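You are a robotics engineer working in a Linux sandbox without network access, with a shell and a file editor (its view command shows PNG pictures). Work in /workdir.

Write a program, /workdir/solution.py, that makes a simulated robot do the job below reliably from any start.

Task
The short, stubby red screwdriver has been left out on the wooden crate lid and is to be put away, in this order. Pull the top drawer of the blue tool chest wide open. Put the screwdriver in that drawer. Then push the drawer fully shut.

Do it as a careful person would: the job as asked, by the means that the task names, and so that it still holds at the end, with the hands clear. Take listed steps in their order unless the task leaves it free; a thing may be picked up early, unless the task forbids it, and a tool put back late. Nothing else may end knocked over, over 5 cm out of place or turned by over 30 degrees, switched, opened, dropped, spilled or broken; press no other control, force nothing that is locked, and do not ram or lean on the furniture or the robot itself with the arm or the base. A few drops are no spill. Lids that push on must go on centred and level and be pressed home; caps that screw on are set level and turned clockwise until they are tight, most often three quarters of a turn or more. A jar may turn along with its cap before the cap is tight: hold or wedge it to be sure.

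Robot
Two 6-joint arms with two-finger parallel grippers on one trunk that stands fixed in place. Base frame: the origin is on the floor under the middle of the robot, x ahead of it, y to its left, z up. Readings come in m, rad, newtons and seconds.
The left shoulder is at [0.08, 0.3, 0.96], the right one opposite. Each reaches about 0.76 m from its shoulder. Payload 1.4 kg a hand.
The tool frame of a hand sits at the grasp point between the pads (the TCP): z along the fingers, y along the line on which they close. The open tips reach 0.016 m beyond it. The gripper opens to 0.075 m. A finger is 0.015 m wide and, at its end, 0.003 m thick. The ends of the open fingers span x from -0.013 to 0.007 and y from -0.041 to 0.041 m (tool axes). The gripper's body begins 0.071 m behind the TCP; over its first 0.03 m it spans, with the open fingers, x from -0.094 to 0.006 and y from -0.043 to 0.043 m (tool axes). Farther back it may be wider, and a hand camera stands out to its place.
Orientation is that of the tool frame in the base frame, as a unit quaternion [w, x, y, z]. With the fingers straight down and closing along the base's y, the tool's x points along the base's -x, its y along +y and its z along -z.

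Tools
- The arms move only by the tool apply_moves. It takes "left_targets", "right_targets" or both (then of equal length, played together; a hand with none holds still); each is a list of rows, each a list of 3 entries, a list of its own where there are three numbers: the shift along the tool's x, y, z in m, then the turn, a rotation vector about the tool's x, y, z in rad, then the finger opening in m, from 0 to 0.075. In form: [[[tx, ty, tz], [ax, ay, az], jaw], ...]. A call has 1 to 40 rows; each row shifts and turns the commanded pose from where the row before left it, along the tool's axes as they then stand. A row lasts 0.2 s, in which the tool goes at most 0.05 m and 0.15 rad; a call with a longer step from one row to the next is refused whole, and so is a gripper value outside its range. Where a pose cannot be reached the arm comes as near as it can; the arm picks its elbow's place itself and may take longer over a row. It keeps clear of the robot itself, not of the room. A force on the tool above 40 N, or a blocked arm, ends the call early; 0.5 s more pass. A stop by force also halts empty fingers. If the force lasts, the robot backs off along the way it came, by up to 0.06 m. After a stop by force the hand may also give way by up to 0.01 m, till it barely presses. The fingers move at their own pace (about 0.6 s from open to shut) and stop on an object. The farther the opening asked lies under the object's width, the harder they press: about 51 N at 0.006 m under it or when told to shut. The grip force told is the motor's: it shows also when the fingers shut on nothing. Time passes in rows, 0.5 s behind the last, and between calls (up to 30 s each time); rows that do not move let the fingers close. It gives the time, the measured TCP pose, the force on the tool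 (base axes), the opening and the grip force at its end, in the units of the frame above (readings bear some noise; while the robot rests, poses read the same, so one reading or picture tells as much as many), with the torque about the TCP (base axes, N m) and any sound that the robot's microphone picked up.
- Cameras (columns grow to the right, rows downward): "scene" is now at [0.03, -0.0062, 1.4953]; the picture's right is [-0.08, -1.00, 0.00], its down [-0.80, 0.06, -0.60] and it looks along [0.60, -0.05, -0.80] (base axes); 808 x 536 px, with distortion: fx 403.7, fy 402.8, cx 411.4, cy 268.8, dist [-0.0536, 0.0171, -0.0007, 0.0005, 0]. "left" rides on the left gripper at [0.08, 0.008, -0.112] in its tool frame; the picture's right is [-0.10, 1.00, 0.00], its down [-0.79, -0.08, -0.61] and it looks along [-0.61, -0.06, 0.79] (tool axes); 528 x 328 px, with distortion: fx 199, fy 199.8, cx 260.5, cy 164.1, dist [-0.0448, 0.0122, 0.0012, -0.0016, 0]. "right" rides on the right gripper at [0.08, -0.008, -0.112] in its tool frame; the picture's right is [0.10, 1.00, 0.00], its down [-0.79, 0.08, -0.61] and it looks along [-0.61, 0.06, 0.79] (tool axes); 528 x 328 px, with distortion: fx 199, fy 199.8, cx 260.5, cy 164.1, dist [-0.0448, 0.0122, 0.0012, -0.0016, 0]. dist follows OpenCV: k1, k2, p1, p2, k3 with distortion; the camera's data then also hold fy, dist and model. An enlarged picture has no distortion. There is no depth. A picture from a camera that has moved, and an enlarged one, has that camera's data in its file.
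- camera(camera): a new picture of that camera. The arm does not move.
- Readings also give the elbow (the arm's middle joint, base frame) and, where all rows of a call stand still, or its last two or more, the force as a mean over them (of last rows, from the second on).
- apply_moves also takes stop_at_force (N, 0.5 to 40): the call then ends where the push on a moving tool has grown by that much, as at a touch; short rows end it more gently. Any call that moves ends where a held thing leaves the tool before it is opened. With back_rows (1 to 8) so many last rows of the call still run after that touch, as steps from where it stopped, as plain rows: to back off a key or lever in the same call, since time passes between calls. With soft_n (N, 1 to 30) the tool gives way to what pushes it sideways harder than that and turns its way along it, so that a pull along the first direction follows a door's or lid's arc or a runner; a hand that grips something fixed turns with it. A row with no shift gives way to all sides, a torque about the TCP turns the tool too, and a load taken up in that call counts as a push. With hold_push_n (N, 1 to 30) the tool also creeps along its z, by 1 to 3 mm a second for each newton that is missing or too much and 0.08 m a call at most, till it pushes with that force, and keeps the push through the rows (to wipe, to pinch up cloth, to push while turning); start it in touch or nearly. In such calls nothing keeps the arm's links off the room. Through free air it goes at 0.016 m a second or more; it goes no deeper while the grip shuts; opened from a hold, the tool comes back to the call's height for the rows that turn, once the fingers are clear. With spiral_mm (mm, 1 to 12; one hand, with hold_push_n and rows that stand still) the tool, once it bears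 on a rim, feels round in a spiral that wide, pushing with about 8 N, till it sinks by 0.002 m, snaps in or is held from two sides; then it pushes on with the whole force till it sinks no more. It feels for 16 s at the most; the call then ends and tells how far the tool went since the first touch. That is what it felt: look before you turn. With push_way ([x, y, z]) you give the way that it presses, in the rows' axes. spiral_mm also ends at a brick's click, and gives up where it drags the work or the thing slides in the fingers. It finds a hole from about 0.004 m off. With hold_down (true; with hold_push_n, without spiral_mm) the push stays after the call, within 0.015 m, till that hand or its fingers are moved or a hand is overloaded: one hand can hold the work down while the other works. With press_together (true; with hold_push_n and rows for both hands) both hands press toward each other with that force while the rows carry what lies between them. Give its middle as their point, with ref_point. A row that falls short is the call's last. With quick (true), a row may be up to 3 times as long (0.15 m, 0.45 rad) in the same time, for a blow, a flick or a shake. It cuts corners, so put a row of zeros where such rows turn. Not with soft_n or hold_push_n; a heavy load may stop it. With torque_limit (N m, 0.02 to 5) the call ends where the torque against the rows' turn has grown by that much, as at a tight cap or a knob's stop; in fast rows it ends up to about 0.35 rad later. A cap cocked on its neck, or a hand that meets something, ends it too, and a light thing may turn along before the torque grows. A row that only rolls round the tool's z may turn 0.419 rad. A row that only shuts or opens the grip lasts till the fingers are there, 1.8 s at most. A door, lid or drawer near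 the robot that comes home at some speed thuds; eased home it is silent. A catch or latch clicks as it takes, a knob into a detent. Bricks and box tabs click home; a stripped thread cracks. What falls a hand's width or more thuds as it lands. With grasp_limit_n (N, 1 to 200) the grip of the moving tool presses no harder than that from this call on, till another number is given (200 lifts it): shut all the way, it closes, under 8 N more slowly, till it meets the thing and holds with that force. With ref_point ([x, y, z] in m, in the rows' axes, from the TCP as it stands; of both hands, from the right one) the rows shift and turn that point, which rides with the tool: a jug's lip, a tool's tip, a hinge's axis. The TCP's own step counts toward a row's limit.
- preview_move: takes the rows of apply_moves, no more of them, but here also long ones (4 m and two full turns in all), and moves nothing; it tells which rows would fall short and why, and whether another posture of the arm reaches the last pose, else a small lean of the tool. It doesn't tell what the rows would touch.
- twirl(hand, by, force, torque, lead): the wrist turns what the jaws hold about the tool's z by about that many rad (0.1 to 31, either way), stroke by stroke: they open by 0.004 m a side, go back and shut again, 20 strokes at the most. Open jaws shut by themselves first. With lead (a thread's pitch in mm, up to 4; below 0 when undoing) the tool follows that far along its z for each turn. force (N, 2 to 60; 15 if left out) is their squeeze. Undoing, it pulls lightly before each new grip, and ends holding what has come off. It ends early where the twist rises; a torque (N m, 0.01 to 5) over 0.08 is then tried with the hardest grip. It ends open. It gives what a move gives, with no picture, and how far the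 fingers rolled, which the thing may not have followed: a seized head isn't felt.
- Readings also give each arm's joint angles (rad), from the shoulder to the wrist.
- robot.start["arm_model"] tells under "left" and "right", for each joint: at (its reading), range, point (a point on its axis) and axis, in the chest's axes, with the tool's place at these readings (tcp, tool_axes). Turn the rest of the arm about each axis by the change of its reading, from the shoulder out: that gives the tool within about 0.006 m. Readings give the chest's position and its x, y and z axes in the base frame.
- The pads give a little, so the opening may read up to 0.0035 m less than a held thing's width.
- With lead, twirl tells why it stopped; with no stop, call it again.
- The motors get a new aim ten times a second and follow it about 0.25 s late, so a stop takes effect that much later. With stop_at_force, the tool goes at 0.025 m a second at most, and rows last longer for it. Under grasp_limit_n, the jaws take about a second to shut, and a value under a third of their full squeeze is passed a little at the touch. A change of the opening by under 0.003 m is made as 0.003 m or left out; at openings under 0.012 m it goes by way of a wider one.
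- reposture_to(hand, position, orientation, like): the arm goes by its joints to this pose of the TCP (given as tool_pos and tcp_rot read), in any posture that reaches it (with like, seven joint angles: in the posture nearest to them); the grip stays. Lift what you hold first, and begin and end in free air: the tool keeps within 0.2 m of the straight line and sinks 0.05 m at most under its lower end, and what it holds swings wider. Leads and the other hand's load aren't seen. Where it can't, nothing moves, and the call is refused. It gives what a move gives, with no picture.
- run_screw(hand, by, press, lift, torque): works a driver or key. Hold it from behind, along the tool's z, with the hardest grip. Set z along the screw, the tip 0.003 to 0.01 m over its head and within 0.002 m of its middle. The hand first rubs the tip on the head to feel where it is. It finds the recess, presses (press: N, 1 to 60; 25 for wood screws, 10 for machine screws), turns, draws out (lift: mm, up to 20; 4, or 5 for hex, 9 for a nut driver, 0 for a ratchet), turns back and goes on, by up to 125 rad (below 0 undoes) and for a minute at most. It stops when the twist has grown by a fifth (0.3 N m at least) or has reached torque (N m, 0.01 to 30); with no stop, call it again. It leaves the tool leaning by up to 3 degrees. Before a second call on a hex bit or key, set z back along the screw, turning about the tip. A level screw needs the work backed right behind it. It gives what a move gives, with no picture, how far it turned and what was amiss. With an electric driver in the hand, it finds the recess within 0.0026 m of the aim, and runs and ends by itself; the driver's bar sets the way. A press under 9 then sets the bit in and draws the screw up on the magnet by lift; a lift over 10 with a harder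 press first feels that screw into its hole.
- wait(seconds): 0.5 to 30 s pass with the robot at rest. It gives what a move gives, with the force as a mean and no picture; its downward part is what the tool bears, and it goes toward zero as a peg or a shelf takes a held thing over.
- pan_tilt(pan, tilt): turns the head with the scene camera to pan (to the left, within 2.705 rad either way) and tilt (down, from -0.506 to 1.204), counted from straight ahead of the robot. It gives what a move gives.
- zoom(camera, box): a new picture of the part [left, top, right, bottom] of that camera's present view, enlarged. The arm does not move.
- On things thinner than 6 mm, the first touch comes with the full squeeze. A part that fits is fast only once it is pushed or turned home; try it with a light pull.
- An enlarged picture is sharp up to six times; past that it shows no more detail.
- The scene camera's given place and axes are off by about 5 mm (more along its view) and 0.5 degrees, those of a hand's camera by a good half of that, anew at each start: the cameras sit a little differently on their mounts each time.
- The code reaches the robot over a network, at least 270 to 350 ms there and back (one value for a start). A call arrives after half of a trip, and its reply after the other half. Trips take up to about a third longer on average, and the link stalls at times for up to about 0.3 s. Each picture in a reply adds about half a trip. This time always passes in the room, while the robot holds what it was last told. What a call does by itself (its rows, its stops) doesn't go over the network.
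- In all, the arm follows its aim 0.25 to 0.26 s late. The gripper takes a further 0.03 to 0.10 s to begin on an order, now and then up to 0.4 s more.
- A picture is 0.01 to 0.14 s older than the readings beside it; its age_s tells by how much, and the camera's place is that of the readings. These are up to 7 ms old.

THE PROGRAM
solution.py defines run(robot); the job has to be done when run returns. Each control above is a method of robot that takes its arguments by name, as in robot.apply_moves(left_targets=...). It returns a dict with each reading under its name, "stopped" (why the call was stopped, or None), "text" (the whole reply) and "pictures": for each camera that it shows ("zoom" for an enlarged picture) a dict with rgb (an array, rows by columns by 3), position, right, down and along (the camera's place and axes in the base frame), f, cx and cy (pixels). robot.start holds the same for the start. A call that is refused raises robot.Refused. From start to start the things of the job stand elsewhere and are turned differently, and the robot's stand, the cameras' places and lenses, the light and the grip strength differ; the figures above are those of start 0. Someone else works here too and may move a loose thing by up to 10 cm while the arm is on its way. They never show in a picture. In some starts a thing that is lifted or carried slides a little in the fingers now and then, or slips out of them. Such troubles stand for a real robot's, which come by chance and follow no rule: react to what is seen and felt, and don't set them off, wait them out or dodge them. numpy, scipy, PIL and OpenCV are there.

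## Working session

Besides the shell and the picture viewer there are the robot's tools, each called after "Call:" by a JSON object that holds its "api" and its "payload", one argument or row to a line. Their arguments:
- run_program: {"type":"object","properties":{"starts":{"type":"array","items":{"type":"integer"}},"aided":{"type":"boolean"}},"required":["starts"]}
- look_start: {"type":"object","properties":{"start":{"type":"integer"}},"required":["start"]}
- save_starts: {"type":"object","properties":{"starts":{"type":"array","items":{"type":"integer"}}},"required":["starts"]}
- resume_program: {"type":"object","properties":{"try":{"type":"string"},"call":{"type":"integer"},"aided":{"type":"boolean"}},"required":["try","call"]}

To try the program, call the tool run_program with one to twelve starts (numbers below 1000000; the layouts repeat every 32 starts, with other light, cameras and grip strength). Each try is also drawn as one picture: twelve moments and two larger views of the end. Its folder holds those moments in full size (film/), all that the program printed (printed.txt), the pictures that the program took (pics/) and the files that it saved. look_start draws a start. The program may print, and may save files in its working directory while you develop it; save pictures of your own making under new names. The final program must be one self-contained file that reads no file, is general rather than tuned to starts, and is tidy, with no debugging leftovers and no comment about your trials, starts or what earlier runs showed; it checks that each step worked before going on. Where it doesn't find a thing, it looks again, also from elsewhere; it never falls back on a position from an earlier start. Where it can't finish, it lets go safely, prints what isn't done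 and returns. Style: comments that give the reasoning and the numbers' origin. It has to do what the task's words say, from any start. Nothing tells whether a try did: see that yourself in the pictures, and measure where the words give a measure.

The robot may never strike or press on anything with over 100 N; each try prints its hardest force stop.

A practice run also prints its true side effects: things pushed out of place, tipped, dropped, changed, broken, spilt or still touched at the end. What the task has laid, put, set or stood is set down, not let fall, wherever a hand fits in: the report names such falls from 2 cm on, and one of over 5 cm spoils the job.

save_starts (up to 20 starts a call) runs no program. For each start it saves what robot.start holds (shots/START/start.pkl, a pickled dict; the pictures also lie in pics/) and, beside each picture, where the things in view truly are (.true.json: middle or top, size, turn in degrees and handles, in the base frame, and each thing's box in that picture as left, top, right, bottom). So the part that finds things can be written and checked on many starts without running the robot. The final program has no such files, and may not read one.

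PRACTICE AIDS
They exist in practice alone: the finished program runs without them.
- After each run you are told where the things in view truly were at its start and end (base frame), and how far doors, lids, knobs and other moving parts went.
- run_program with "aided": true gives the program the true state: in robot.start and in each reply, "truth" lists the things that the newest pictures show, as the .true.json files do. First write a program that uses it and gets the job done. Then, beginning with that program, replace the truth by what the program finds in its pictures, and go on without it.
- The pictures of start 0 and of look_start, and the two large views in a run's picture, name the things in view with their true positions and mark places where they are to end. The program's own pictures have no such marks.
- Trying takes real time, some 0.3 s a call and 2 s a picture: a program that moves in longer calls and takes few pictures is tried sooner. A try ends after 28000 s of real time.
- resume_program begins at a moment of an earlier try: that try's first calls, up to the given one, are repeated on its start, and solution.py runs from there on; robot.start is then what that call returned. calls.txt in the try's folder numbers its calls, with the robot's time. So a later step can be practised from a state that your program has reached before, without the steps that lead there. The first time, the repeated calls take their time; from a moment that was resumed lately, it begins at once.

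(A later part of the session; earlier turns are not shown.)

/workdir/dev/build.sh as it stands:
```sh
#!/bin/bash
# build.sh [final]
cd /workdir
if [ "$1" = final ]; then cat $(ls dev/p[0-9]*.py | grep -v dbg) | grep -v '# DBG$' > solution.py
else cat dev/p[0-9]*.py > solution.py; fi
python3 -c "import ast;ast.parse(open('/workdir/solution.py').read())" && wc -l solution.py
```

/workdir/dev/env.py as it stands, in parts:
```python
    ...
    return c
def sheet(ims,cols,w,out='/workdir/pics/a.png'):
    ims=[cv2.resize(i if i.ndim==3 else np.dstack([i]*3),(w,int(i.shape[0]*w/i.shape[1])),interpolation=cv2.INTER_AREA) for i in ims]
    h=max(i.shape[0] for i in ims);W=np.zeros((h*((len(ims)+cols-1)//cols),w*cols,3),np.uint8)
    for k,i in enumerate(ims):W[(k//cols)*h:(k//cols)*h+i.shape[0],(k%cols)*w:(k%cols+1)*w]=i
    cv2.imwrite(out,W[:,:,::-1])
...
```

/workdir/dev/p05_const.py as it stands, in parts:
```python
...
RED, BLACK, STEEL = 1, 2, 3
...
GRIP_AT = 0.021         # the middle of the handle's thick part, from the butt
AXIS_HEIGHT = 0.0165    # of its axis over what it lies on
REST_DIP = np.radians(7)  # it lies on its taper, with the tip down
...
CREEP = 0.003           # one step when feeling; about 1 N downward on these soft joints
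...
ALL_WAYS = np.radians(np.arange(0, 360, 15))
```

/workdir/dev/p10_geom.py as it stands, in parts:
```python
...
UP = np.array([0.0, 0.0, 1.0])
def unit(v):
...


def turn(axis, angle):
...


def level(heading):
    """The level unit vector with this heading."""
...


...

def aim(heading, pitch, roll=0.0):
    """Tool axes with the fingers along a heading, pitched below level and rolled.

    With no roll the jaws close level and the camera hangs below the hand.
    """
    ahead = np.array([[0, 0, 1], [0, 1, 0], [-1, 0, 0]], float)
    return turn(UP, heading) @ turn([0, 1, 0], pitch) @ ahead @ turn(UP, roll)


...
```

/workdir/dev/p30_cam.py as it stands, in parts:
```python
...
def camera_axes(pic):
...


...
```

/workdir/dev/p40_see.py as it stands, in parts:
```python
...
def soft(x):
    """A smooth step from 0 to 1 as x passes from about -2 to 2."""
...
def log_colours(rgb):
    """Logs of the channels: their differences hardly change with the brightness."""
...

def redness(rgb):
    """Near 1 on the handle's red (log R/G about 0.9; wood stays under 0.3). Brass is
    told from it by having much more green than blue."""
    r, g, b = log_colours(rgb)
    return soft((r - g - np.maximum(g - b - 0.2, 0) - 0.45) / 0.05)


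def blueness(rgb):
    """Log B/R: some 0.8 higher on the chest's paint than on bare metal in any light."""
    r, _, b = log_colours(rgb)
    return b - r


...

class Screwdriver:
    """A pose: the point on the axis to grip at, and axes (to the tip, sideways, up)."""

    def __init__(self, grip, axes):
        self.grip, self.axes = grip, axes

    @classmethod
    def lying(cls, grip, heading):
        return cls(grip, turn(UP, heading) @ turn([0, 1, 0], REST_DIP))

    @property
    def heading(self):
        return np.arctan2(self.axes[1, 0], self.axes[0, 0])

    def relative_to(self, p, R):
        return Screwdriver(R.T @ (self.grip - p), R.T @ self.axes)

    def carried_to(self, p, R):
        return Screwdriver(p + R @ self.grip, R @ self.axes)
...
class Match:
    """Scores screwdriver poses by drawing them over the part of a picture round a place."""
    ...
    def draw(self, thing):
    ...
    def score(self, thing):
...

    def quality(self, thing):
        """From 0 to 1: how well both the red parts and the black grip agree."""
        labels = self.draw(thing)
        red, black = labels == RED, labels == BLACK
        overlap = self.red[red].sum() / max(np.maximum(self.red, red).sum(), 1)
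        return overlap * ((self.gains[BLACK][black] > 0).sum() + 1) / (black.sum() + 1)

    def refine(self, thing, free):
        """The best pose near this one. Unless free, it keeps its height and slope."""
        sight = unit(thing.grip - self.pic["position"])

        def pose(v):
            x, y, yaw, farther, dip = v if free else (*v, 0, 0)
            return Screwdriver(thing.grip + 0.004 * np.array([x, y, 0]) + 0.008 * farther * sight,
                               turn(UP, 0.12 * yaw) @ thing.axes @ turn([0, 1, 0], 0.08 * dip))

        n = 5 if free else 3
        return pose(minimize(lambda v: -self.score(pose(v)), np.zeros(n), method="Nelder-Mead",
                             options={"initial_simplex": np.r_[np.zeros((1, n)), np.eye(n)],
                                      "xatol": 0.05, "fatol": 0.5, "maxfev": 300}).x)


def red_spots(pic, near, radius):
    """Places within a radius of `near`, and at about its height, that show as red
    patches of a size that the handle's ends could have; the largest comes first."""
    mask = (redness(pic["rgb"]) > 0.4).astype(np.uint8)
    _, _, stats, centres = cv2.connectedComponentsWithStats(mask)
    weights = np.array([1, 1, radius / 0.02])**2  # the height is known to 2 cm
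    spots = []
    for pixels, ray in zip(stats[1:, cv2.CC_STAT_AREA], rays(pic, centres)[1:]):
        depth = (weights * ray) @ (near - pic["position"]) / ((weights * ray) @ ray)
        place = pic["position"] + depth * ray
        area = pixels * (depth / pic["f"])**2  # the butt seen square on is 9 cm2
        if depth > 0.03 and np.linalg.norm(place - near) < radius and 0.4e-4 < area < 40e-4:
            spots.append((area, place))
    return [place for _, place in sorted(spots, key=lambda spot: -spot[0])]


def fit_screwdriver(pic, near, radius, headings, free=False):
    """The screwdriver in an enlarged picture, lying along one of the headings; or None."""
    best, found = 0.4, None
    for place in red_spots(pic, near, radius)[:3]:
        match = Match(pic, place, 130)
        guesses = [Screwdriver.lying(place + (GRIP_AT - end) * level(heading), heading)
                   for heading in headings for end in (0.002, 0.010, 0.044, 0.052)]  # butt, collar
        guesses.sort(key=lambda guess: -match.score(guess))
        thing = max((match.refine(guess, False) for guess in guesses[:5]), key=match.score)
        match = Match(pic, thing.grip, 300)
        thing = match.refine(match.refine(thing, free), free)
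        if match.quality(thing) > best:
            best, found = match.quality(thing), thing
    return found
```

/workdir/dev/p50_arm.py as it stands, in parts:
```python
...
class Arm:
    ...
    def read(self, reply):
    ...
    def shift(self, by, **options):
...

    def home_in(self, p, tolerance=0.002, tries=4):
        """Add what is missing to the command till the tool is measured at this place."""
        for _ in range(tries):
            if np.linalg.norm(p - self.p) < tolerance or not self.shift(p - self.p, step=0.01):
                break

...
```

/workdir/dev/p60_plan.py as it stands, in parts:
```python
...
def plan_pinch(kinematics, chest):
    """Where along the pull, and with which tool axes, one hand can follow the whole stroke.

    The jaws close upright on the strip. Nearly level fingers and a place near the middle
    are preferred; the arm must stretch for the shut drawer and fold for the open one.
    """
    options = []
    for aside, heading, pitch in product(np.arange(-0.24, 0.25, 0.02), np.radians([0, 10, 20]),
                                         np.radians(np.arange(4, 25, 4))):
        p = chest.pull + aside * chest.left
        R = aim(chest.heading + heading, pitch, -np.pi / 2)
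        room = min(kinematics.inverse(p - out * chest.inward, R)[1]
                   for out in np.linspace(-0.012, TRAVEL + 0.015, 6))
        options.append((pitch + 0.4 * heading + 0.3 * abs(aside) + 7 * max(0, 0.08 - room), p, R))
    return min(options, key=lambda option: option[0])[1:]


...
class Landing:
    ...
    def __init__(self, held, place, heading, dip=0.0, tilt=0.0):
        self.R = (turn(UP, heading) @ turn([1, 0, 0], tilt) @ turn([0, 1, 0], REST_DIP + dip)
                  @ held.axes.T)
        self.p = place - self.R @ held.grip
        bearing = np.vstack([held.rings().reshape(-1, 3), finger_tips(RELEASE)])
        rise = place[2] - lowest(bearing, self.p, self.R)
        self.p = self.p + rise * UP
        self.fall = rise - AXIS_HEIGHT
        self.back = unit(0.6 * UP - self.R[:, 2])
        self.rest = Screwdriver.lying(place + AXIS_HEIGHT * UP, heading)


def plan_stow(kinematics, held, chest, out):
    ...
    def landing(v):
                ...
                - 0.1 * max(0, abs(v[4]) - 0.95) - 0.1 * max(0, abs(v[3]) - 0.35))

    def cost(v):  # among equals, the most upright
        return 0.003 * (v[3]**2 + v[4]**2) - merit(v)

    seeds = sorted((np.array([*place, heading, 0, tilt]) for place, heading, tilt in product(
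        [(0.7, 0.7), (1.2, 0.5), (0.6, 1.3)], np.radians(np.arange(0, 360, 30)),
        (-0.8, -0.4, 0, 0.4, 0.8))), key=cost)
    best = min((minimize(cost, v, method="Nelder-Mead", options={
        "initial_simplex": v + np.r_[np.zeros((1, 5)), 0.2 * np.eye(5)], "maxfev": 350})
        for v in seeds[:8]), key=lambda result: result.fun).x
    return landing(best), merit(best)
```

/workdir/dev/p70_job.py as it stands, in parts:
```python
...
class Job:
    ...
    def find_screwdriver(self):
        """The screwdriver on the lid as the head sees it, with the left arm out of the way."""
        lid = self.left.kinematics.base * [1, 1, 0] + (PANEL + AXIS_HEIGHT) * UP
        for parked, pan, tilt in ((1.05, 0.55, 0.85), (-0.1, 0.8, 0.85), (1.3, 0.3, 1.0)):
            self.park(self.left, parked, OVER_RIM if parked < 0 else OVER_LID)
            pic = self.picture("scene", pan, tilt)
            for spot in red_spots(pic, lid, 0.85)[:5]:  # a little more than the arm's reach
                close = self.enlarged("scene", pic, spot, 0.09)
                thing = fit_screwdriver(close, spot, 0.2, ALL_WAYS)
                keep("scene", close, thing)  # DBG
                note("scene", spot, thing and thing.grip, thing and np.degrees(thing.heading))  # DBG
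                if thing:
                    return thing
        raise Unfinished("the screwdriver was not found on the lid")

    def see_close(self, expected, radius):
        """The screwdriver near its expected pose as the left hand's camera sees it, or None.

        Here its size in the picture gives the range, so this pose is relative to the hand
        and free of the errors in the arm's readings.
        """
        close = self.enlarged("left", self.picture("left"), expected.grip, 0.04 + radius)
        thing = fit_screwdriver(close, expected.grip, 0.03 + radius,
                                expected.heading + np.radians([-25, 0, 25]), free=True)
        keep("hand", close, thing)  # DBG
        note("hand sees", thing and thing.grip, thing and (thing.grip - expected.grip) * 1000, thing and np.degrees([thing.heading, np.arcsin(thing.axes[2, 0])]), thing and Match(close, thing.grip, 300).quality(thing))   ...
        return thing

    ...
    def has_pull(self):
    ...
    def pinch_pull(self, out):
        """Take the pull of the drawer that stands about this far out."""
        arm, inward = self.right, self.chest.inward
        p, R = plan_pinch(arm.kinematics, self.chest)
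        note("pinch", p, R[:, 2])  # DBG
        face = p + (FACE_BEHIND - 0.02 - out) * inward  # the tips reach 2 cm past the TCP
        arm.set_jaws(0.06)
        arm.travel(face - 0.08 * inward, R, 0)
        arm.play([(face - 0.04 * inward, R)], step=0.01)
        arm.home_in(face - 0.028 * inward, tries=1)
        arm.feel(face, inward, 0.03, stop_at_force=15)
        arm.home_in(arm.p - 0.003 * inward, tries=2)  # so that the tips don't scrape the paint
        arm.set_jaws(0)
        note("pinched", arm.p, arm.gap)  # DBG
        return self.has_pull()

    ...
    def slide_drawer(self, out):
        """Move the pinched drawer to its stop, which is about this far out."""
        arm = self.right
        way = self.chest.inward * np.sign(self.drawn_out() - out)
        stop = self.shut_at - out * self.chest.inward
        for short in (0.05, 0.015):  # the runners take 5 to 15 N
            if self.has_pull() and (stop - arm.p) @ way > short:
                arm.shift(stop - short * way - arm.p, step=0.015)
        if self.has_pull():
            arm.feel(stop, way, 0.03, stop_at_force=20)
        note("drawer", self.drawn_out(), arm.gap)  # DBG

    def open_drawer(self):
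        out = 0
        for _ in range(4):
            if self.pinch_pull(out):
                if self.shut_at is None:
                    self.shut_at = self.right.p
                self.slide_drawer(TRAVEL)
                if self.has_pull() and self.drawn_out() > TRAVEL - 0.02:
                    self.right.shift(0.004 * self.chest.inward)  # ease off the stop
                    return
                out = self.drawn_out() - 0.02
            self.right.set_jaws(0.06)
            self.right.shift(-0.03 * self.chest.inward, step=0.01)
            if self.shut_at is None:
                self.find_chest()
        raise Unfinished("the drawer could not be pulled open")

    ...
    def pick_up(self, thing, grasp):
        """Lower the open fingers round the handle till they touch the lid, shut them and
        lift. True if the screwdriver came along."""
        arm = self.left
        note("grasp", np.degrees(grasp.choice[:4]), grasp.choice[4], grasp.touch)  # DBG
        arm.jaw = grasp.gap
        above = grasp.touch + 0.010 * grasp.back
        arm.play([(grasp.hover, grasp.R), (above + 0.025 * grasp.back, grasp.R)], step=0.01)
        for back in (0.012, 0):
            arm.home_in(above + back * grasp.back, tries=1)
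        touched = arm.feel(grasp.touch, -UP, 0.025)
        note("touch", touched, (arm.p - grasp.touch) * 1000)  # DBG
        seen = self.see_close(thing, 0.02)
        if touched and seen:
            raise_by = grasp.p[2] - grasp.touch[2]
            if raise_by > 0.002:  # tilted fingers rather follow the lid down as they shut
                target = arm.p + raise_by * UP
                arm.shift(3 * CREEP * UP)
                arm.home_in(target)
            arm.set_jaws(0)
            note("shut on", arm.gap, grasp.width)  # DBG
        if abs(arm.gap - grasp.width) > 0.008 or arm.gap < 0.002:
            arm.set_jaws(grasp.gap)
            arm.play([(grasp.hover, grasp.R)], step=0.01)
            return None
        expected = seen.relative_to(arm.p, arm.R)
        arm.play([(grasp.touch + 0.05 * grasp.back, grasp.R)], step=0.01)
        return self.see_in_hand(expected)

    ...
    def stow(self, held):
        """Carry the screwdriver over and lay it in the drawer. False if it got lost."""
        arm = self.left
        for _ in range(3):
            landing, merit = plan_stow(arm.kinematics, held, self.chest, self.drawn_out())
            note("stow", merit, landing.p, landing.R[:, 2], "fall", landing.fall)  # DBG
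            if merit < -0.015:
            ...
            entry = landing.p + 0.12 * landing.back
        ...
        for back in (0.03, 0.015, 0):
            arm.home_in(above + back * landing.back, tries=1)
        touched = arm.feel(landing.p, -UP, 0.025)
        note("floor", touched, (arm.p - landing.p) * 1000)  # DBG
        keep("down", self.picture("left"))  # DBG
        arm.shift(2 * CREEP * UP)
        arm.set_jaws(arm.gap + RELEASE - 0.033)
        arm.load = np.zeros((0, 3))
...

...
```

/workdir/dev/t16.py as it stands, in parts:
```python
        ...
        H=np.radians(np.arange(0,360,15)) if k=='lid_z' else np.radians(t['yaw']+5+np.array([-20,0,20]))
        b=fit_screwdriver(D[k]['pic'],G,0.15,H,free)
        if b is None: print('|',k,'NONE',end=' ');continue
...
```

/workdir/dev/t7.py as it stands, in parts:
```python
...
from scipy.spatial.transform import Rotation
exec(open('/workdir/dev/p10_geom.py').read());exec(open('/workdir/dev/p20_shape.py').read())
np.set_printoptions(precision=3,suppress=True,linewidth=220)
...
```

Call:
{"api": "run_program", "payload": {
  "starts": [1]
}}

```text
start 1: the program ran to its end; ended at 175 s after 106 calls; force stops 0; side effects: none; picture: runs/010_start1/film.png
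truly, at the start (base frame, m): top tool chest drawer middle [0.961, -0.21, 0.872], slid to 0.0 (shut 0.0, open 0.375); stubby screwdriver middle [0.725, 0.391, 0.816], turned 13.0 degrees
truly, at the end (base frame, m): top tool chest drawer middle [0.961, -0.21, 0.872], slid to 0.0001 (shut 0.0, open 0.375); stubby screwdriver middle [0.959, 0.01, 0.868], turned -76.0 degrees
truly, parts that move: top tool chest drawer slides from 0 (shut) to 375 (open) mm: 0 at the start, 0 to 375 on the way, 0.1 at the end; second tool chest drawer slides from 0 (shut) to 375 (open) mm: 0 at the start, 0 to 0 on the way, 0 at the end; third tool chest drawer slides from 0 (shut) to 375 (open) mm: 0 at the start, 0 to 0 on the way, 0 at the end; fourth tool chest drawer slides from 0 (shut) to 375 (open) mm: 0 at the start, 0 to 0 on the way, 0 at the end; bronze bush slides from 0 (shut) to 12 (open) mm: 0 at the start, 0 to 0 on the way, 0 at the end; press ram slides from 0 (shut) to 60 (open) mm: -0 at the start, -0 to -0 on the way, -0 at the end; press button slides from 0 (shut) to 6 (open) mm: -0 at the start, -0 to -0 on the way, -0 at the end
The screwdriver is in the top drawer, and the drawer is shut.
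```

```bash
cd /workdir; cut -c1-190 runs/010_start1/log.txt | sed 's/  */ /g'
```

```text
 l t5 p [0.2314 0.5949 0.9492] lag [-2.2 0.1 0.8] F [1.3 1.7 0.7] gap 0.0751 
 r t8 p [ 0.3997 -0.2995 0.9484] lag [ 0.3 -0.4 1.6] F [ 1.8 -1.4 0. ] gap 0.0751 
rough chest [ 0.8 -0.21 0.912]
chest [ 0.8033 -0.2132 0.9035] 0.0031
pinch [ 0.8035 -0.2532 0.912 ] [ 0.9781 0.003 -0.2079]
 r t13 p [ 0.3996 -0.2999 0.9487] lag [0.4 0. 1.3] F [2.9 0.5 1.1] gap 0.0598 
 r t20 p [ 0.7303 -0.2551 0.9133] lag [ 1.2 1.7 -1.3] F [-5.5 -0.2 2.2] gap 0.0598 
 r t22 p [ 0.7699 -0.252 0.9195] lag [ 1.6 -1.3 -7.5] F [-14.2 -2.6 2.7] gap 0.0598 
 r t23 p [ 0.784 -0.2516 0.9129] lag [ 1. -2.9 -8.4] F [-12.2 -1.4 2.9] gap 0.0598 
 r t24 p [ 0.7869 -0.2527 0.9119] lag [ 1.1 -2.6 -7.9] F [-15.9 -0.9 2.7] gap 0.0598 
 r t25 p [ 0.7901 -0.2526 0.9122] lag [ 0.9 -2.7 -8.1] F [-15.6 -1.6 3.2] gap 0.0598 
 r t26 p [ 0.7934 -0.2534 0.9124] lag [ 0.6 -1.9 -8.3] F [-10.3 -1.1 1.9] gap 0.0598 
 r t27 p [ 0.7969 -0.2531 0.9124] lag [ 0.1 -2.2 -8.3] F [-15. -1.6 2.7] gap 0.0598 
 r t28 p [ 0.8002 -0.2535 0.9119] lag [-0.2 -1.7 -7.9] F [-12.9 -1.2 2.2] gap 0.0598 
 r t29 p [ 0.8005 -0.2525 0.9078] lag [ 2.5 -2.7 -3.8] F [ 8.6 1.5 -1.7] gap 0.0598 stopped in row 1 (right hand): the force on the tool changed by as much as was asked; the commanded p
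 r t30 p [ 0.8012 -0.2528 0.9106] lag [ 2.3 -0. -0.7] F [ 6.9 2.5 -0.5] gap 0.0598 stopped in row 1 (right hand): the force on the tool changed by as much as was asked; the commanded p
 r t32 p [ 0.8019 -0.2525 0.9113] lag [ 2.3 -0.3 -0.7] F [ 3.6 1. -0.3] gap 0.0598 stopped in row 1 (right hand): the force on the tool changed by as much as was asked; the commanded p
 r t33 p [ 0.7998 -0.2526 0.9055] lag [-0.9 0.1 5.8] F [ 8.5 1.9 -1.3] gap 0.0602 
 r t34 p [ 0.7969 -0.2527 0.9055] lag [ 1.1 0.3 11.6] F [-2.4 -0.1 -0.6] gap 0.0602 
 r t36 p [ 0.7989 -0.2529 0.9201] lag [-0.9 0.5 -3. ] F [ 5.2 2.1 -0.7] gap 0.0272 
pinched [ 0.7989 -0.2529 0.9201] 0.0272
 r t41 p [ 0.4791 -0.2524 0.9174] lag [-6.1 -1. -0.3] F [ 7.7 -1.3 -3.8] gap 0.0272 
 r t43 p [ 0.4379 -0.2528 0.9174] lag [-5.1 -2.2 2.4] F [ 4.6 -0.5 -2.1] gap 0.0275 
 r t44 p [ 0.435 -0.2533 0.9175] lag [-5.2 -2.3 3.7] F [ 6.9 1.6 -3.4] gap 0.0275 
 r t45 p [ 0.4308 -0.2531 0.9177] lag [-4. -2.9 4.8] F [ 6. -0.1 -4.7] gap 0.0275 
 r t46 p [ 0.4282 -0.2532 0.9179] lag [-4.4 -3.3 5.8] F [ 8.2 0.8 -8.3] gap 0.0279 
 r t47 p [ 0.4241 -0.2535 0.9178] lag [-3.3 -3.4 7. ] F [ 5.8 1. -3.8] gap 0.0279 
 r t48 p [ 0.4229 -0.2532 0.9182] lag [-5.1 -4. 7.7] F [ 8.7 1.5 -6.1] gap 0.0279 
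 r t49 p [ 0.4226 -0.2531 0.9185] lag [-7.8 -4.5 8.4] F [14.6 2.2 -7.6] gap 0.0279 
 r t50 p [ 0.4226 -0.2531 0.9189] lag [-10.8 -5. 8.8] F [19.3 1.1 -8.8] gap 0.0282 
drawer 0.3763 0.0282
 r t51 p [ 0.4228 -0.2533 0.9186] lag [-7. -4.8 9.1] F [12.6 0.8 -4.5] gap 0.0282 
 l t52 p [0.2312 0.5943 0.9487] lag [-2. 0.7 1.3] F [-0.1 -0.6 0.4] gap 0.0751 
scene [0.6829 0.3819 0.8169] [0.6912 0.382 0.8168] 12.3906
grasp [ 0. 0. 40. 0.] 0 [0.6853 0.3807 0.8171]
 l t62 p [0.6676 0.3726 0.8781] lag [-2.3 3.7 -4.6] F [-11.7 -1.3 -1.1] gap 0.0561 
hand sees [0.7013 0.3879 0.8199] [10.1066 5.8229 3.1045] [10.6656 -7.1159] 0.6946
grasp [ 0. 0. 40. 0.] 0 [0.6954 0.3867 0.8202]
 l t65 p [0.6818 0.3771 0.8546] lag [ 1.8 7.4 -1.5] F [-0.7 0. 1. ] gap 0.0561 
 l t66 p [0.6905 0.3862 0.8417] lag [-0.7 6.6 -2.4] F [-10.4 -1. -0.2] gap 0.0561 
 l t68 p [0.6929 0.3867 0.8332] lag [-1.5 6. -6. ] F [-11.8 -1.2 2.8] gap 0.0561 
 l t69 p [0.6921 0.3871 0.8258] lag [ 0.5 5.6 -1.6] F [-8.4 -2.4 0.7] gap 0.0561 
 l t70 p [0.6933 0.3869 0.8238] lag [ 1. 5.6 -2.6] F [-8. -1.3 -0.7] gap 0.0561 
 l t71 p [0.6953 0.387 0.8236] lag [ 0. 5.5 -5.4] F [-10.1 -1.7 0.6] gap 0.0561 
 l t72 p [0.6955 0.3866 0.8234] lag [-0.2 5.9 -8.2] F [-5.8 -1.5 1.4] gap 0.0561 
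touch True [ 0.0977 -0.144 3.2094]
hand sees None None None None
 l t74 p [0.6955 0.3868 0.8236] lag [-0.2 5.7 -8.4] F [-5.6 -0.5 2.3] gap 0.0561 
 l t77 p [0.6762 0.3813 0.8661] lag [-1. 1.6 10.5] F [11.2 1.1 1.2] gap 0.0561 
 l t83 p [0.2328 0.5937 0.9483] lag [-3.6 1.3 1.7] F [2.3 2.1 1.3] gap 0.0561 
scene [0.6827 0.3817 0.8169] [0.6906 0.3822 0.8173] 12.6698
grasp [ 0. 0. 40. 0.] 0 [0.6848 0.3809 0.8176]
 l t92 p [0.6635 0.3728 0.8766] lag [ 1.2 3.6 -2.6] F [-2.8 0.1 -0.4] gap 0.0561 
hand sees [0.7016 0.3884 0.82 ] [10.9332 6.2103 2.7213] [12.9227 -7.2542] 0.6802
grasp [ 0. 0. 40. 0.] 0 [0.6957 0.387 0.8203]
 l t95 p [0.6832 0.3783 0.8557] lag [ 0.8 6.1 -2.5] F [-11.6 -2.4 -1. ] gap 0.0561 
 l t96 p [0.6905 0.3859 0.842 ] lag [-1.3 5.5 -3.5] F [ 3.1 -0.6 0.3] gap 0.0561 
 l t98 p [0.6911 0.3859 0.8309] lag [-0. 5.9 -4.7] F [-4.4 -0.9 0.9] gap 0.0561 
 l t99 p [0.6912 0.386 0.8254] lag [ 2.2 6.4 -2.2] F [-6.6 -1.1 1. ] gap 0.0561 
 l t100 p [0.6966 0.3866 0.8247] lag [-1. 6.3 -4.5] F [-16.9 -2.1 0.6] gap 0.0561 
 l t101 p [0.6966 0.3867 0.824 ] lag [-1. 6.2 -6.8] F [6.6 0. 1.6] gap 0.0561 
 l t102 p [0.6966 0.3867 0.8235] lag [-1. 6.2 -9.3] F [3.7 0.3 3. ] gap 0.0561 
touch True [ 0.8979 -0.3425 3.198 ]
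hand sees [0.7011 0.3943 0.819 ] [-0.4373 5.8963 -1.0409] [17.7048 -9.1853] 0.2339
 l t104 p [0.6963 0.3869 0.824 ] lag [-0.7 6. -0.8] F [-5.8 -1.4 -0.3] gap 0.0561 
 l t105 p [0.6951 0.3864 0.8249] lag [0.8 6.3 1.6] F [-6. -1.2 -1.3] gap 0.0561 
 l t106 p [0.6982 0.3873 0.8333] lag [-0.8 5.7 -4.4] F [-15.8 -2.1 0.1] gap 0.0561 
 l t107 p [0.6968 0.3861 0.8248] lag [-1. 6.3 -1.9] F [13.8 2.6 1.6] gap 0.0561 
 l t108 p [0.6964 0.387 0.8241] lag [-0.8 6. 1.3] F [ 0.8 -0.3 0.6] gap 0.0561 
 l t110 p [0.6953 0.3854 0.8243] lag [0.3 7.6 1.1] F [5.2 0.8 1.1] gap 0.0350 
shut on 0.0350 0.0330
 l t112 p [0.6771 0.3805 0.8517] lag [ 1.9 2.7 15.6] F [ 9.7 2.1 -1.3] gap 0.0350 
hand sees [0.6818 0.384 0.8492] [-1.0397 -5.425 2.8827] [13.4701 -5.0238] 0.5827
held [-0.0027 0. 0.0053] [-0.728 0. 0.6856]
stow 0.0227 [0.5752 0.034 0.8838] [ 0.3304 -0.331 -0.8839] fall 0.0115
 l t120 p [0.5472 0.0585 0.9897] lag [2.6 1. 8.5] F [-5.6 2.7 -4.2] gap 0.0350 
hand sees None None None None
held [-0.0027 0. 0.0053] [-0.728 0. 0.6856]
 l t123 p [0.5626 0.0451 0.9412] lag [ 2. -0.5 0.3] F [-8. 4.2 -3. ] gap 0.0350 
 l t125 p [0.5683 0.0407 0.9278] lag [ 2.6 -0.8 -5.1] F [-0.3 1.3 0.4] gap 0.0350 
 l t126 p [0.5705 0.0361 0.9043] lag [ 4.2 0.2 -1.3] F [-7.4 5.4 -1.4] gap 0.0350 
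 l t127 p [0.5754 0.0335 0.8928] lag [ 4. 0.7 -0.3] F [-9.3 5.8 -2.3] gap 0.0350 
 l t128 p [0.5763 0.0326 0.8935] lag [ 3.1 1.6 -4. ] F [ 4. -1.6 0.8] gap 0.0350 
 l t130 p [0.5802 0.0308 0.8915] lag [-1.3 4.1 -5. ] F [ 8.1 -4.1 3. ] gap 0.0350 
 l t130 p [0.5795 0.031 0.891 ] lag [-3.1 5.5 -7.5] F [ 8. -2.8 2.9] gap 0.0350 
floor True [ 4.2506 -2.9707 7.2032]
 l t132 p [0.5774 0.0323 0.8911] lag [-1. 4.2 -1.6] F [-6.7 3.4 -1.7] gap 0.0350 
 l t134 p [0.577 0.0328 0.8901] lag [-0.6 3.7 -0.6] F [ 4.7 -2.1 0.5] gap 0.0459 
 l t137 p [0.5491 0.057 0.9936] lag [0.7 2.5 4.6] F [-5.9 2.3 -3.9] gap 0.0459 
 l t145 p [0.3615 0.4602 0.9492] lag [-3.1 2.9 0.8] F [3.6 0.9 0.8] gap 0.0459 
in drawer [0.5689 0.0488 0.8684]
 r t153 p [ 0.739 -0.2545 0.9195] lag [ 2.9 -3.4 9.7] F [-13.2 -1.8 -0.1] gap 0.0279 
 r t154 p [ 0.7862 -0.254 0.9205] lag [ 0.6 -2.3 9.3] F [-10. -1.1 0.8] gap 0.0279 
 r t155 p [ 0.7893 -0.2542 0.9206] lag [ 0.5 -2.1 9.2] F [-10.7 -0.8 0. ] gap 0.0279 
 r t156 p [ 0.7923 -0.2541 0.9208] lag [ 0.5 -2.2 9. ] F [-8.3 -1.4 -0.7] gap 0.0279 
 r t157 p [ 0.7954 -0.2544 0.9212] lag [ 0.4 -1.9 8.6] F [ 2.7 0.1 -0.4] gap 0.0279 
 r t158 p [ 0.7978 -0.2543 0.9202] lag [ 1. -1.2 9. ] F [-17.3 -3.4 0.6] gap 0.0279 
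 r t160 p [ 0.7982 -0.2538 0.9205] lag [ 3.6 -1.7 8.7] F [ 0.1 1.2 -0.6] gap 0.0279 stopped in row 1 (right hand): the force on the tool changed by as much as was asked; the commanded 
 r t161 p [ 0.798 -0.254 0.9212] lag [ 3.2 0.2 -0.7] F [10.6 2.8 0.1] gap 0.0275 stopped in row 1 (right hand): the force on the tool changed by as much as was asked; the commanded 
drawer 0.0009 0.0275
 r t163 p [ 0.7983 -0.2518 0.92 ] lag [-0.3 -2.2 1.2] F [ 5. 2.3 -1.2] gap 0.0598 
 r t165 p [ 0.7282 -0.2556 0.9093] lag [-0.2 1.4 11.9] F [ 7.3 1.2 -2.4] gap 0.0598 
 r t172 p [ 0.4046 -0.3005 0.9495] lag [-4.6 0.6 0.5] F [2.5 1.2 0.4] gap 0.0598 
rough chest [ 0.8 -0.21 0.912]
shut check True [-1.2846 -0.1712 0.8693]
```

View /workdir/runs/010_start1/film.png

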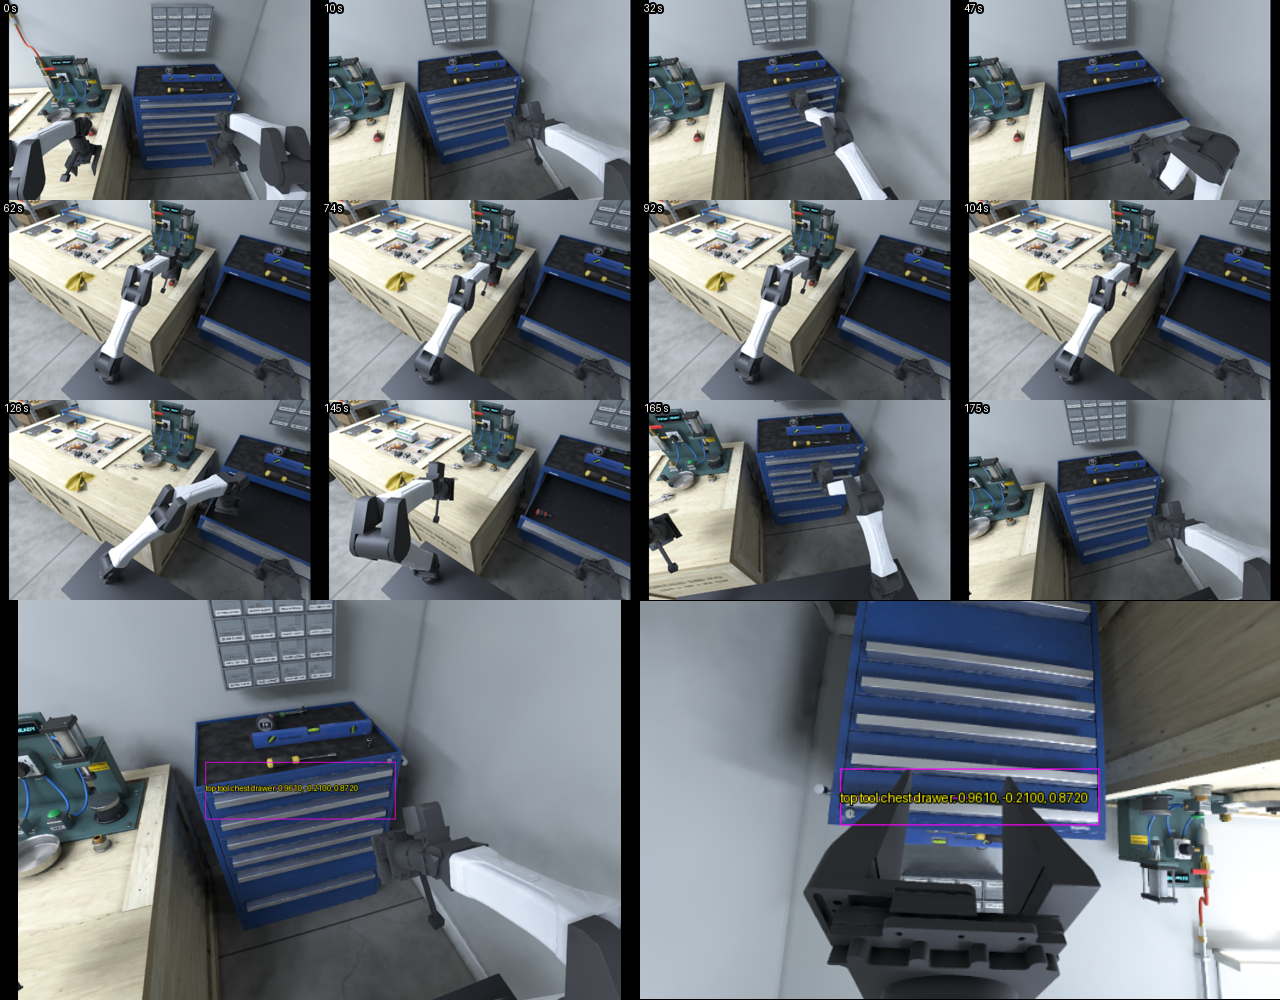

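```bash
cd /workdir; ls runs/010_start1/*.png; cat > dev/vs.py <<'E'
import sys,glob,cv2,numpy as np
fs=[]
for a in sys.argv[3:]: fs+=sorted(glob.glob(a))
cols,w=int(sys.argv[1]),int(sys.argv[2]);ims=[]
for f in fs:
    i=cv2.imread(f);i=cv2.resize(i,(w,int(w*328/528)),interpolation=cv2.INTER_AREA)
    cv2.putText(i,f.split('/')[-2].split('start')[-1]+' '+f.split('/')[-1][:-4],(3,14),0,0.5,(0,255,255),1);ims.append(i)
h=ims[0].shape[0];W=np.zeros((h*((len(ims)+cols-1)//cols),w*cols,3),np.uint8)
for k,i in enumerate(ims):W[(k//cols)*h:(k//cols+1)*h,(k%cols)*w:(k%cols+1)*w]=i
cv2.imwrite('/workdir/pics/a.png',W)
E
python3 dev/vs.py 4 440 'runs/010_start1/v*.png'
```

```text
runs/010_start1/film.png
runs/010_start1/v033_scene.png
runs/010_start1/v036_hand.png
runs/010_start1/v046_hand.png
runs/010_start1/v050_scene.png
runs/010_start1/v053_hand.png
runs/010_start1/v063_hand.png
runs/010_start1/v072_hand.png
runs/010_start1/v076_hand.png
runs/010_start1/v086_down.png
runs/010_start1/v089_out.png
runs/010_start1/v090_drawer.png
```

View /workdir/pics/a.png

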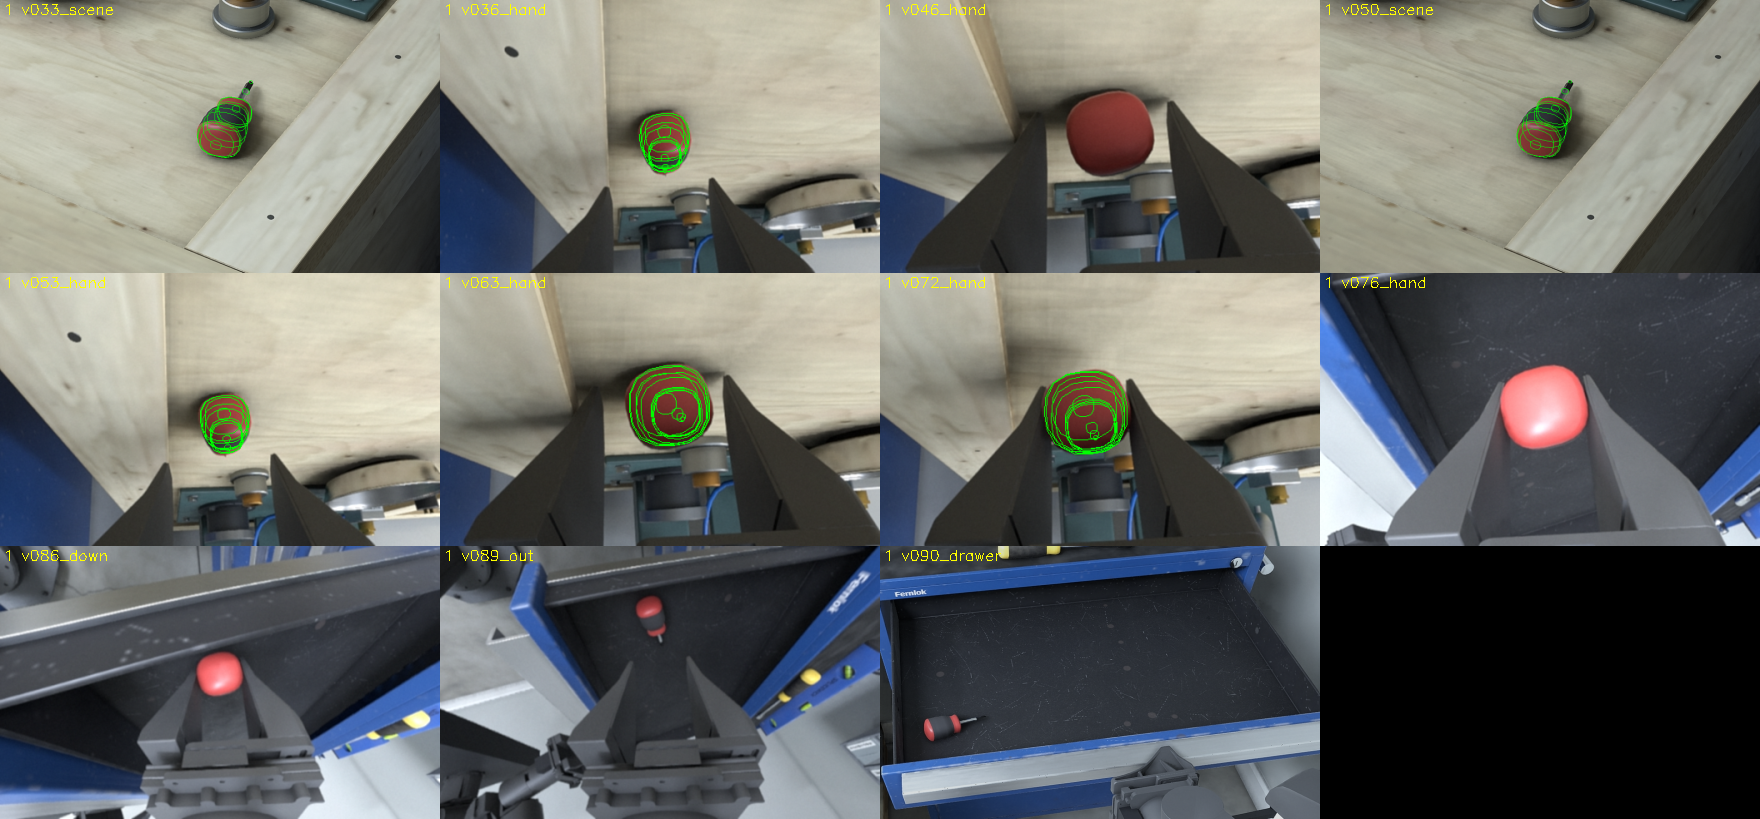

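```bash
cd /workdir; python3 - <<'E'
s=open('dev/p40_see.py').read()
old=s[s.index('def redness(rgb):'):s.index('def blueness')]
s=s.replace(old,'''def redness(rgb):
    """Near 1 on the handle's red: log R/G is 0.75 there, and 0.4 where it is overexposed.
    Wood and brass come to 0.35 as well, but have much more green than blue."""
    r, g, b = log_colours(rgb)
    return soft((r - g - np.maximum(g - b - 0.1, 0) - 0.34) / 0.05)


''')
old=s[s.index('    def quality(self, thing):'):s.index('def red_spots(')]
s=s.replace(old,'''    def quality(self, thing):
        """From 0 to 1: how well the red parts and, as far as it shows, the grip agree."""
        labels = self.draw(thing)
        red, black = labels == RED, labels == BLACK
        overlap = self.red[red].sum() / max(np.maximum(self.red, red).sum(), 1)
        slack = 0.3 * red.sum() + 1
        return overlap * ((self.gains[BLACK][black] > 0).sum() + slack) / (black.sum() + slack)

    def refine(self, thing, free):
        """The best pose near this one. Unless free, it keeps its height and slope."""
        sight = unit(thing.grip - self.pic["position"])
        ways = np.c_[camera_axes(self.pic)[:, :2], 2 * sight] if free else np.diag([1, 1, 0])
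        # Seen end on, the picture tells little of the axis; this holds it in place then.
        stiffness = 0.002 * self.red.sum()

        def pose(v):
            yaw, dip = 0.1 * v[3], 0.1 * v[4] * free
            return Screwdriver(thing.grip + 0.004 * ways @ v[:3],
                               turn(UP, yaw) @ thing.axes @ turn([0, 1, 0], dip))

        def cost(v):
            return stiffness * (v[3]**2 + v[4]**2) - self.score(pose(v))

        return pose(descend(cost, np.zeros(5), 1, xatol=0.05, fatol=0.5).x)


''')
old=s[s.index('def fit_screwdriver('):]
s=s.replace(old,'''def fit_screwdriver(pic, near, radius, attitudes, free=False):
    """The screwdriver in an enlarged picture, with axes near one of those given; or None."""
    best, found = 0.45, None  # true fits come to 0.6 and more
    for place in red_spots(pic, near, radius)[:3]:
        match = Match(pic, place, 130)
        guesses = [Screwdriver(place + (GRIP_AT - end) * axes[:, 0], axes)
                   for axes in attitudes for end in (0.002, 0.010, 0.044, 0.052)]  # butt, collar
        guesses.sort(key=lambda guess: -match.score(guess))
        thing = max((match.refine(guess, free) for guess in guesses[:5]), key=match.score)
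        match = Match(pic, thing.grip, 300)
        thing = match.refine(match.refine(thing, free), free)
        if match.quality(thing) > best:
            best, found = match.quality(thing), thing
    return found
''')
s=s.replace('''    @classmethod
    def lying(cls, grip, heading):
        return cls(grip, turn(UP, heading) @ turn([0, 1, 0], REST_DIP))

''','')
s=s.replace('''class Screwdriver:''','''def lying(heading):
    """The screwdriver's axes where it rests on something level."""
    return turn(UP, heading) @ turn([0, 1, 0], REST_DIP)


class Screwdriver:''')
open('dev/p40_see.py','w').write(s)

s=open('dev/p10_geom.py').read()
s=s.replace('''def aim(heading''','''def descend(cost, start, step, **options):
    """A local minimum of a cost that has no useful gradient."""
    simplex = start + step * np.eye(len(start) + 1, len(start), -1)
    return minimize(cost, start, method="Nelder-Mead",
                    options={"initial_simplex": simplex, "maxfev": 350, **options})


def aim(heading''')
open('dev/p10_geom.py','w').write(s)

s=open('dev/p60_plan.py').read()
s=s.replace('''    best = min((minimize(cost, v, method="Nelder-Mead", options={
        "initial_simplex": v + np.r_[np.zeros((1, 5)), 0.2 * np.eye(5)], "maxfev": 350})
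        for v in seeds[:8]), key=lambda result: result.fun).x
''','''    best = min((descend(cost, v, 0.2) for v in seeds[:12]), key=lambda result: result.fun).x
''')
s=s.replace("        self.rest = Screwdriver.lying(place + AXIS_HEIGHT * UP, heading)\n","")
s=s.replace("        p = chest.pull + aside * chest.left\n","        p = chest.pull + aside * chest.left + 0.004 * UP  # pitched tips lie below the TCP\n")
open('dev/p60_plan.py','w').write(s)

s=open('dev/p50_arm.py').read()
old=s[s.index('    def home_in('):]
s=s.replace(old,'''    def step_to(self, p):
        """Add to the command what is missing to this place. While the hand keeps moving
        the same way its lag stays the same, and it arrives within a millimetre or two."""
        self.shift(p - self.p, step=0.01)

    def feel(self, way, limit, **options):
        """Creep one way, at most to the level of a limit. True if something stopped the hand.

        Friction hides a light touch in the force readings, but the soft joints show it:
        four steps then bring less than one. A joint that turns back costs two at most.
        """
        left = [(limit - self.p) @ way]
        while left[-1] > 0:
            self.shift(CREEP * way, **options)
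            left.append((limit - self.p) @ way)
            if len(left) > 4 and left[-5] - left[-1] < CREEP:
                return True
        return False

    def rise(self, height):
        """Lift a hand that presses lightly on something off it, by about this much."""
        target = self.p[2] + height - CREEP / 2
        self.shift(3 * CREEP * UP)
        for _ in range(8):
            if self.p[2] < target:
                self.shift(CREEP * UP)
''')
open('dev/p50_arm.py','w').write(s)

s=open('dev/p70_job.py').read()
s=s.replace("thing = fit_screwdriver(close, spot, 0.2, ALL_WAYS)","thing = fit_screwdriver(close, spot, 0.2, [lying(a) for a in ALL_WAYS])")
s=s.replace('''        thing = fit_screwdriver(close, expected.grip, 0.03 + radius,
                                expected.heading + np.radians([-25, 0, 25]), free=True)
''','''        attitudes = [turn(UP, a) @ expected.axes for a in (0, -0.4, 0.4)]
        thing = fit_screwdriver(close, expected.grip, 0.03 + radius, attitudes, free=True)
''')
s=s.replace('''        arm.home_in(face - 0.028 * inward, tries=1)
        arm.feel(face, inward, 0.03, stop_at_force=15)
        arm.home_in(arm.p - 0.003 * inward, tries=2)  # so that the tips don't scrape the paint
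''','''        arm.step_to(face - 0.025 * inward)
        arm.feel(inward, face + 0.03 * inward, stop_at_force=15)
        arm.shift(-0.004 * inward)  # so that the tips don't scrape the paint
''')
s=s.replace('''                arm.shift(stop - short * way - arm.p, step=0.015)
        if self.has_pull():
            arm.feel(stop, way, 0.03, stop_at_force=20)
''','''                arm.shift(((stop - arm.p) @ way - short) * way, step=0.015)
        if self.has_pull():
            arm.feel(way, stop + 0.03 * way, stop_at_force=20)
''')
s=s.replace("self.right.shift(0.004 * self.chest.inward)  # ease off the stop","self.right.shift(0.007 * self.chest.inward)  # ease off the stop")
s=s.replace('''        for back in (0.012, 0):
            arm.home_in(above + back * grasp.back, tries=1)
        touched = arm.feel(grasp.touch, -UP, 0.025)
''','''        for back in (0.012, 0):
            arm.step_to(above + back * grasp.back)
        touched = arm.feel(-UP, grasp.touch - 0.025 * UP)
''')
s=s.replace('''                target = arm.p + raise_by * UP
                arm.shift(3 * CREEP * UP)
                arm.home_in(target)
''','''                arm.rise(raise_by)
''')
s=s.replace('''            arm.home_in(above + back * landing.back, tries=1)
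        touched = arm.feel(landing.p, -UP, 0.025)
''','''            arm.step_to(above + back * landing.back)
        touched = arm.feel(-UP, landing.p - 0.025 * UP)
''')
s=s.replace("        arm.shift(2 * CREEP * UP)\n","        arm.shift(3 * CREEP * UP)\n")
open('dev/p70_job.py','w').write(s)
E
sed -i 's/Screwdriver.lying(\(.*\),r(t\[.yaw.\]))/Screwdriver(\1,lying(r(t["yaw"])))/' dev/t21.py
sed -i 's/G,0.15,H,free)/G,0.15,[lying(h) for h in H],free)/' dev/t16.py
python3 dev/t16.py | cut -c1-130; dev/build.sh
```

```text
1 | lid_z [-7. -1. -2.] yaw -0 dip -7 q 0.79 0.7s | near_z [-1.  2.  5.] yaw -2 dip -7 q 0.85 0.6s | near_z [-1.  2.  5.] yaw -2 d
2 | lid_z [ 3. 11. -2.] yaw -0 dip -7 q 0.77 0.5s | near_z [-1.  6.  1.] yaw 3 dip -4 q 0.83 0.5s | near_z [-1.  7.  3.] yaw 3 dip
3 | lid_z [ 2.  0. -2.] yaw 1 dip -7 q 0.53 0.5s | near_z [1. 9. 7.] yaw -2 dip -7 q 0.72 0.2s | near_z [9. 2. 3.] yaw -2 dip -7 q
4 | lid_z [15. 18. -1.] yaw -1 dip -7 q 0.75 0.6s | near_z [ 4. -2. -7.] yaw -0 dip -8 q 0.80 0.4s | near_z [ 3. -0. -2.] yaw -0 d
5 | lid_z [ 2.  1. -2.] yaw -1 dip -7 q 0.78 0.4s | near_z [ 1.  1. -6.] yaw -3 dip -5 q 0.79 0.2s | near_z [-6. -4.  2.] yaw -2 d
9 | lid_z [21. -0. -2.] yaw -1 dip -7 q 0.70 0.5s | near_z [  1.   2. -10.] yaw -2 dip -2 q 0.80 0.4s | near_z [ 0. -1. -2.] yaw -
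16 | lid_z [19.  8. -1.] yaw -1 dip -7 q 0.72 0.7s | near_z [ 6.  3. 18.] yaw -1 dip -11 q 0.80 0.4s | near_z [47. 14.  5.] yaw 2 
18 | lid_z [-12.  -2.  -2.] yaw -2 dip -7 q 0.79 0.4s | near_z [6. 2. 4.] yaw -3 dip -7 q 0.79 0.4s | near_z [6. 1. 3.] yaw -3 dip
23 | lid_z [ 0.  0. -2.] yaw -1 dip -7 q 0.71 0.8s | near_z [-3. -1.  8.] yaw 5 dip -7 q 0.78 0.4s | near_z [3. 3. 3.] yaw 5 dip -
24 | lid_z [-10.  -2.  -3.] yaw -1 dip -7 q 0.69 0.6s | near_z [ -3.   1. -14.] yaw -2 dip -4 q 0.75 0.6s | near_z [-3. -5. -2.] y
987 solution.py
```

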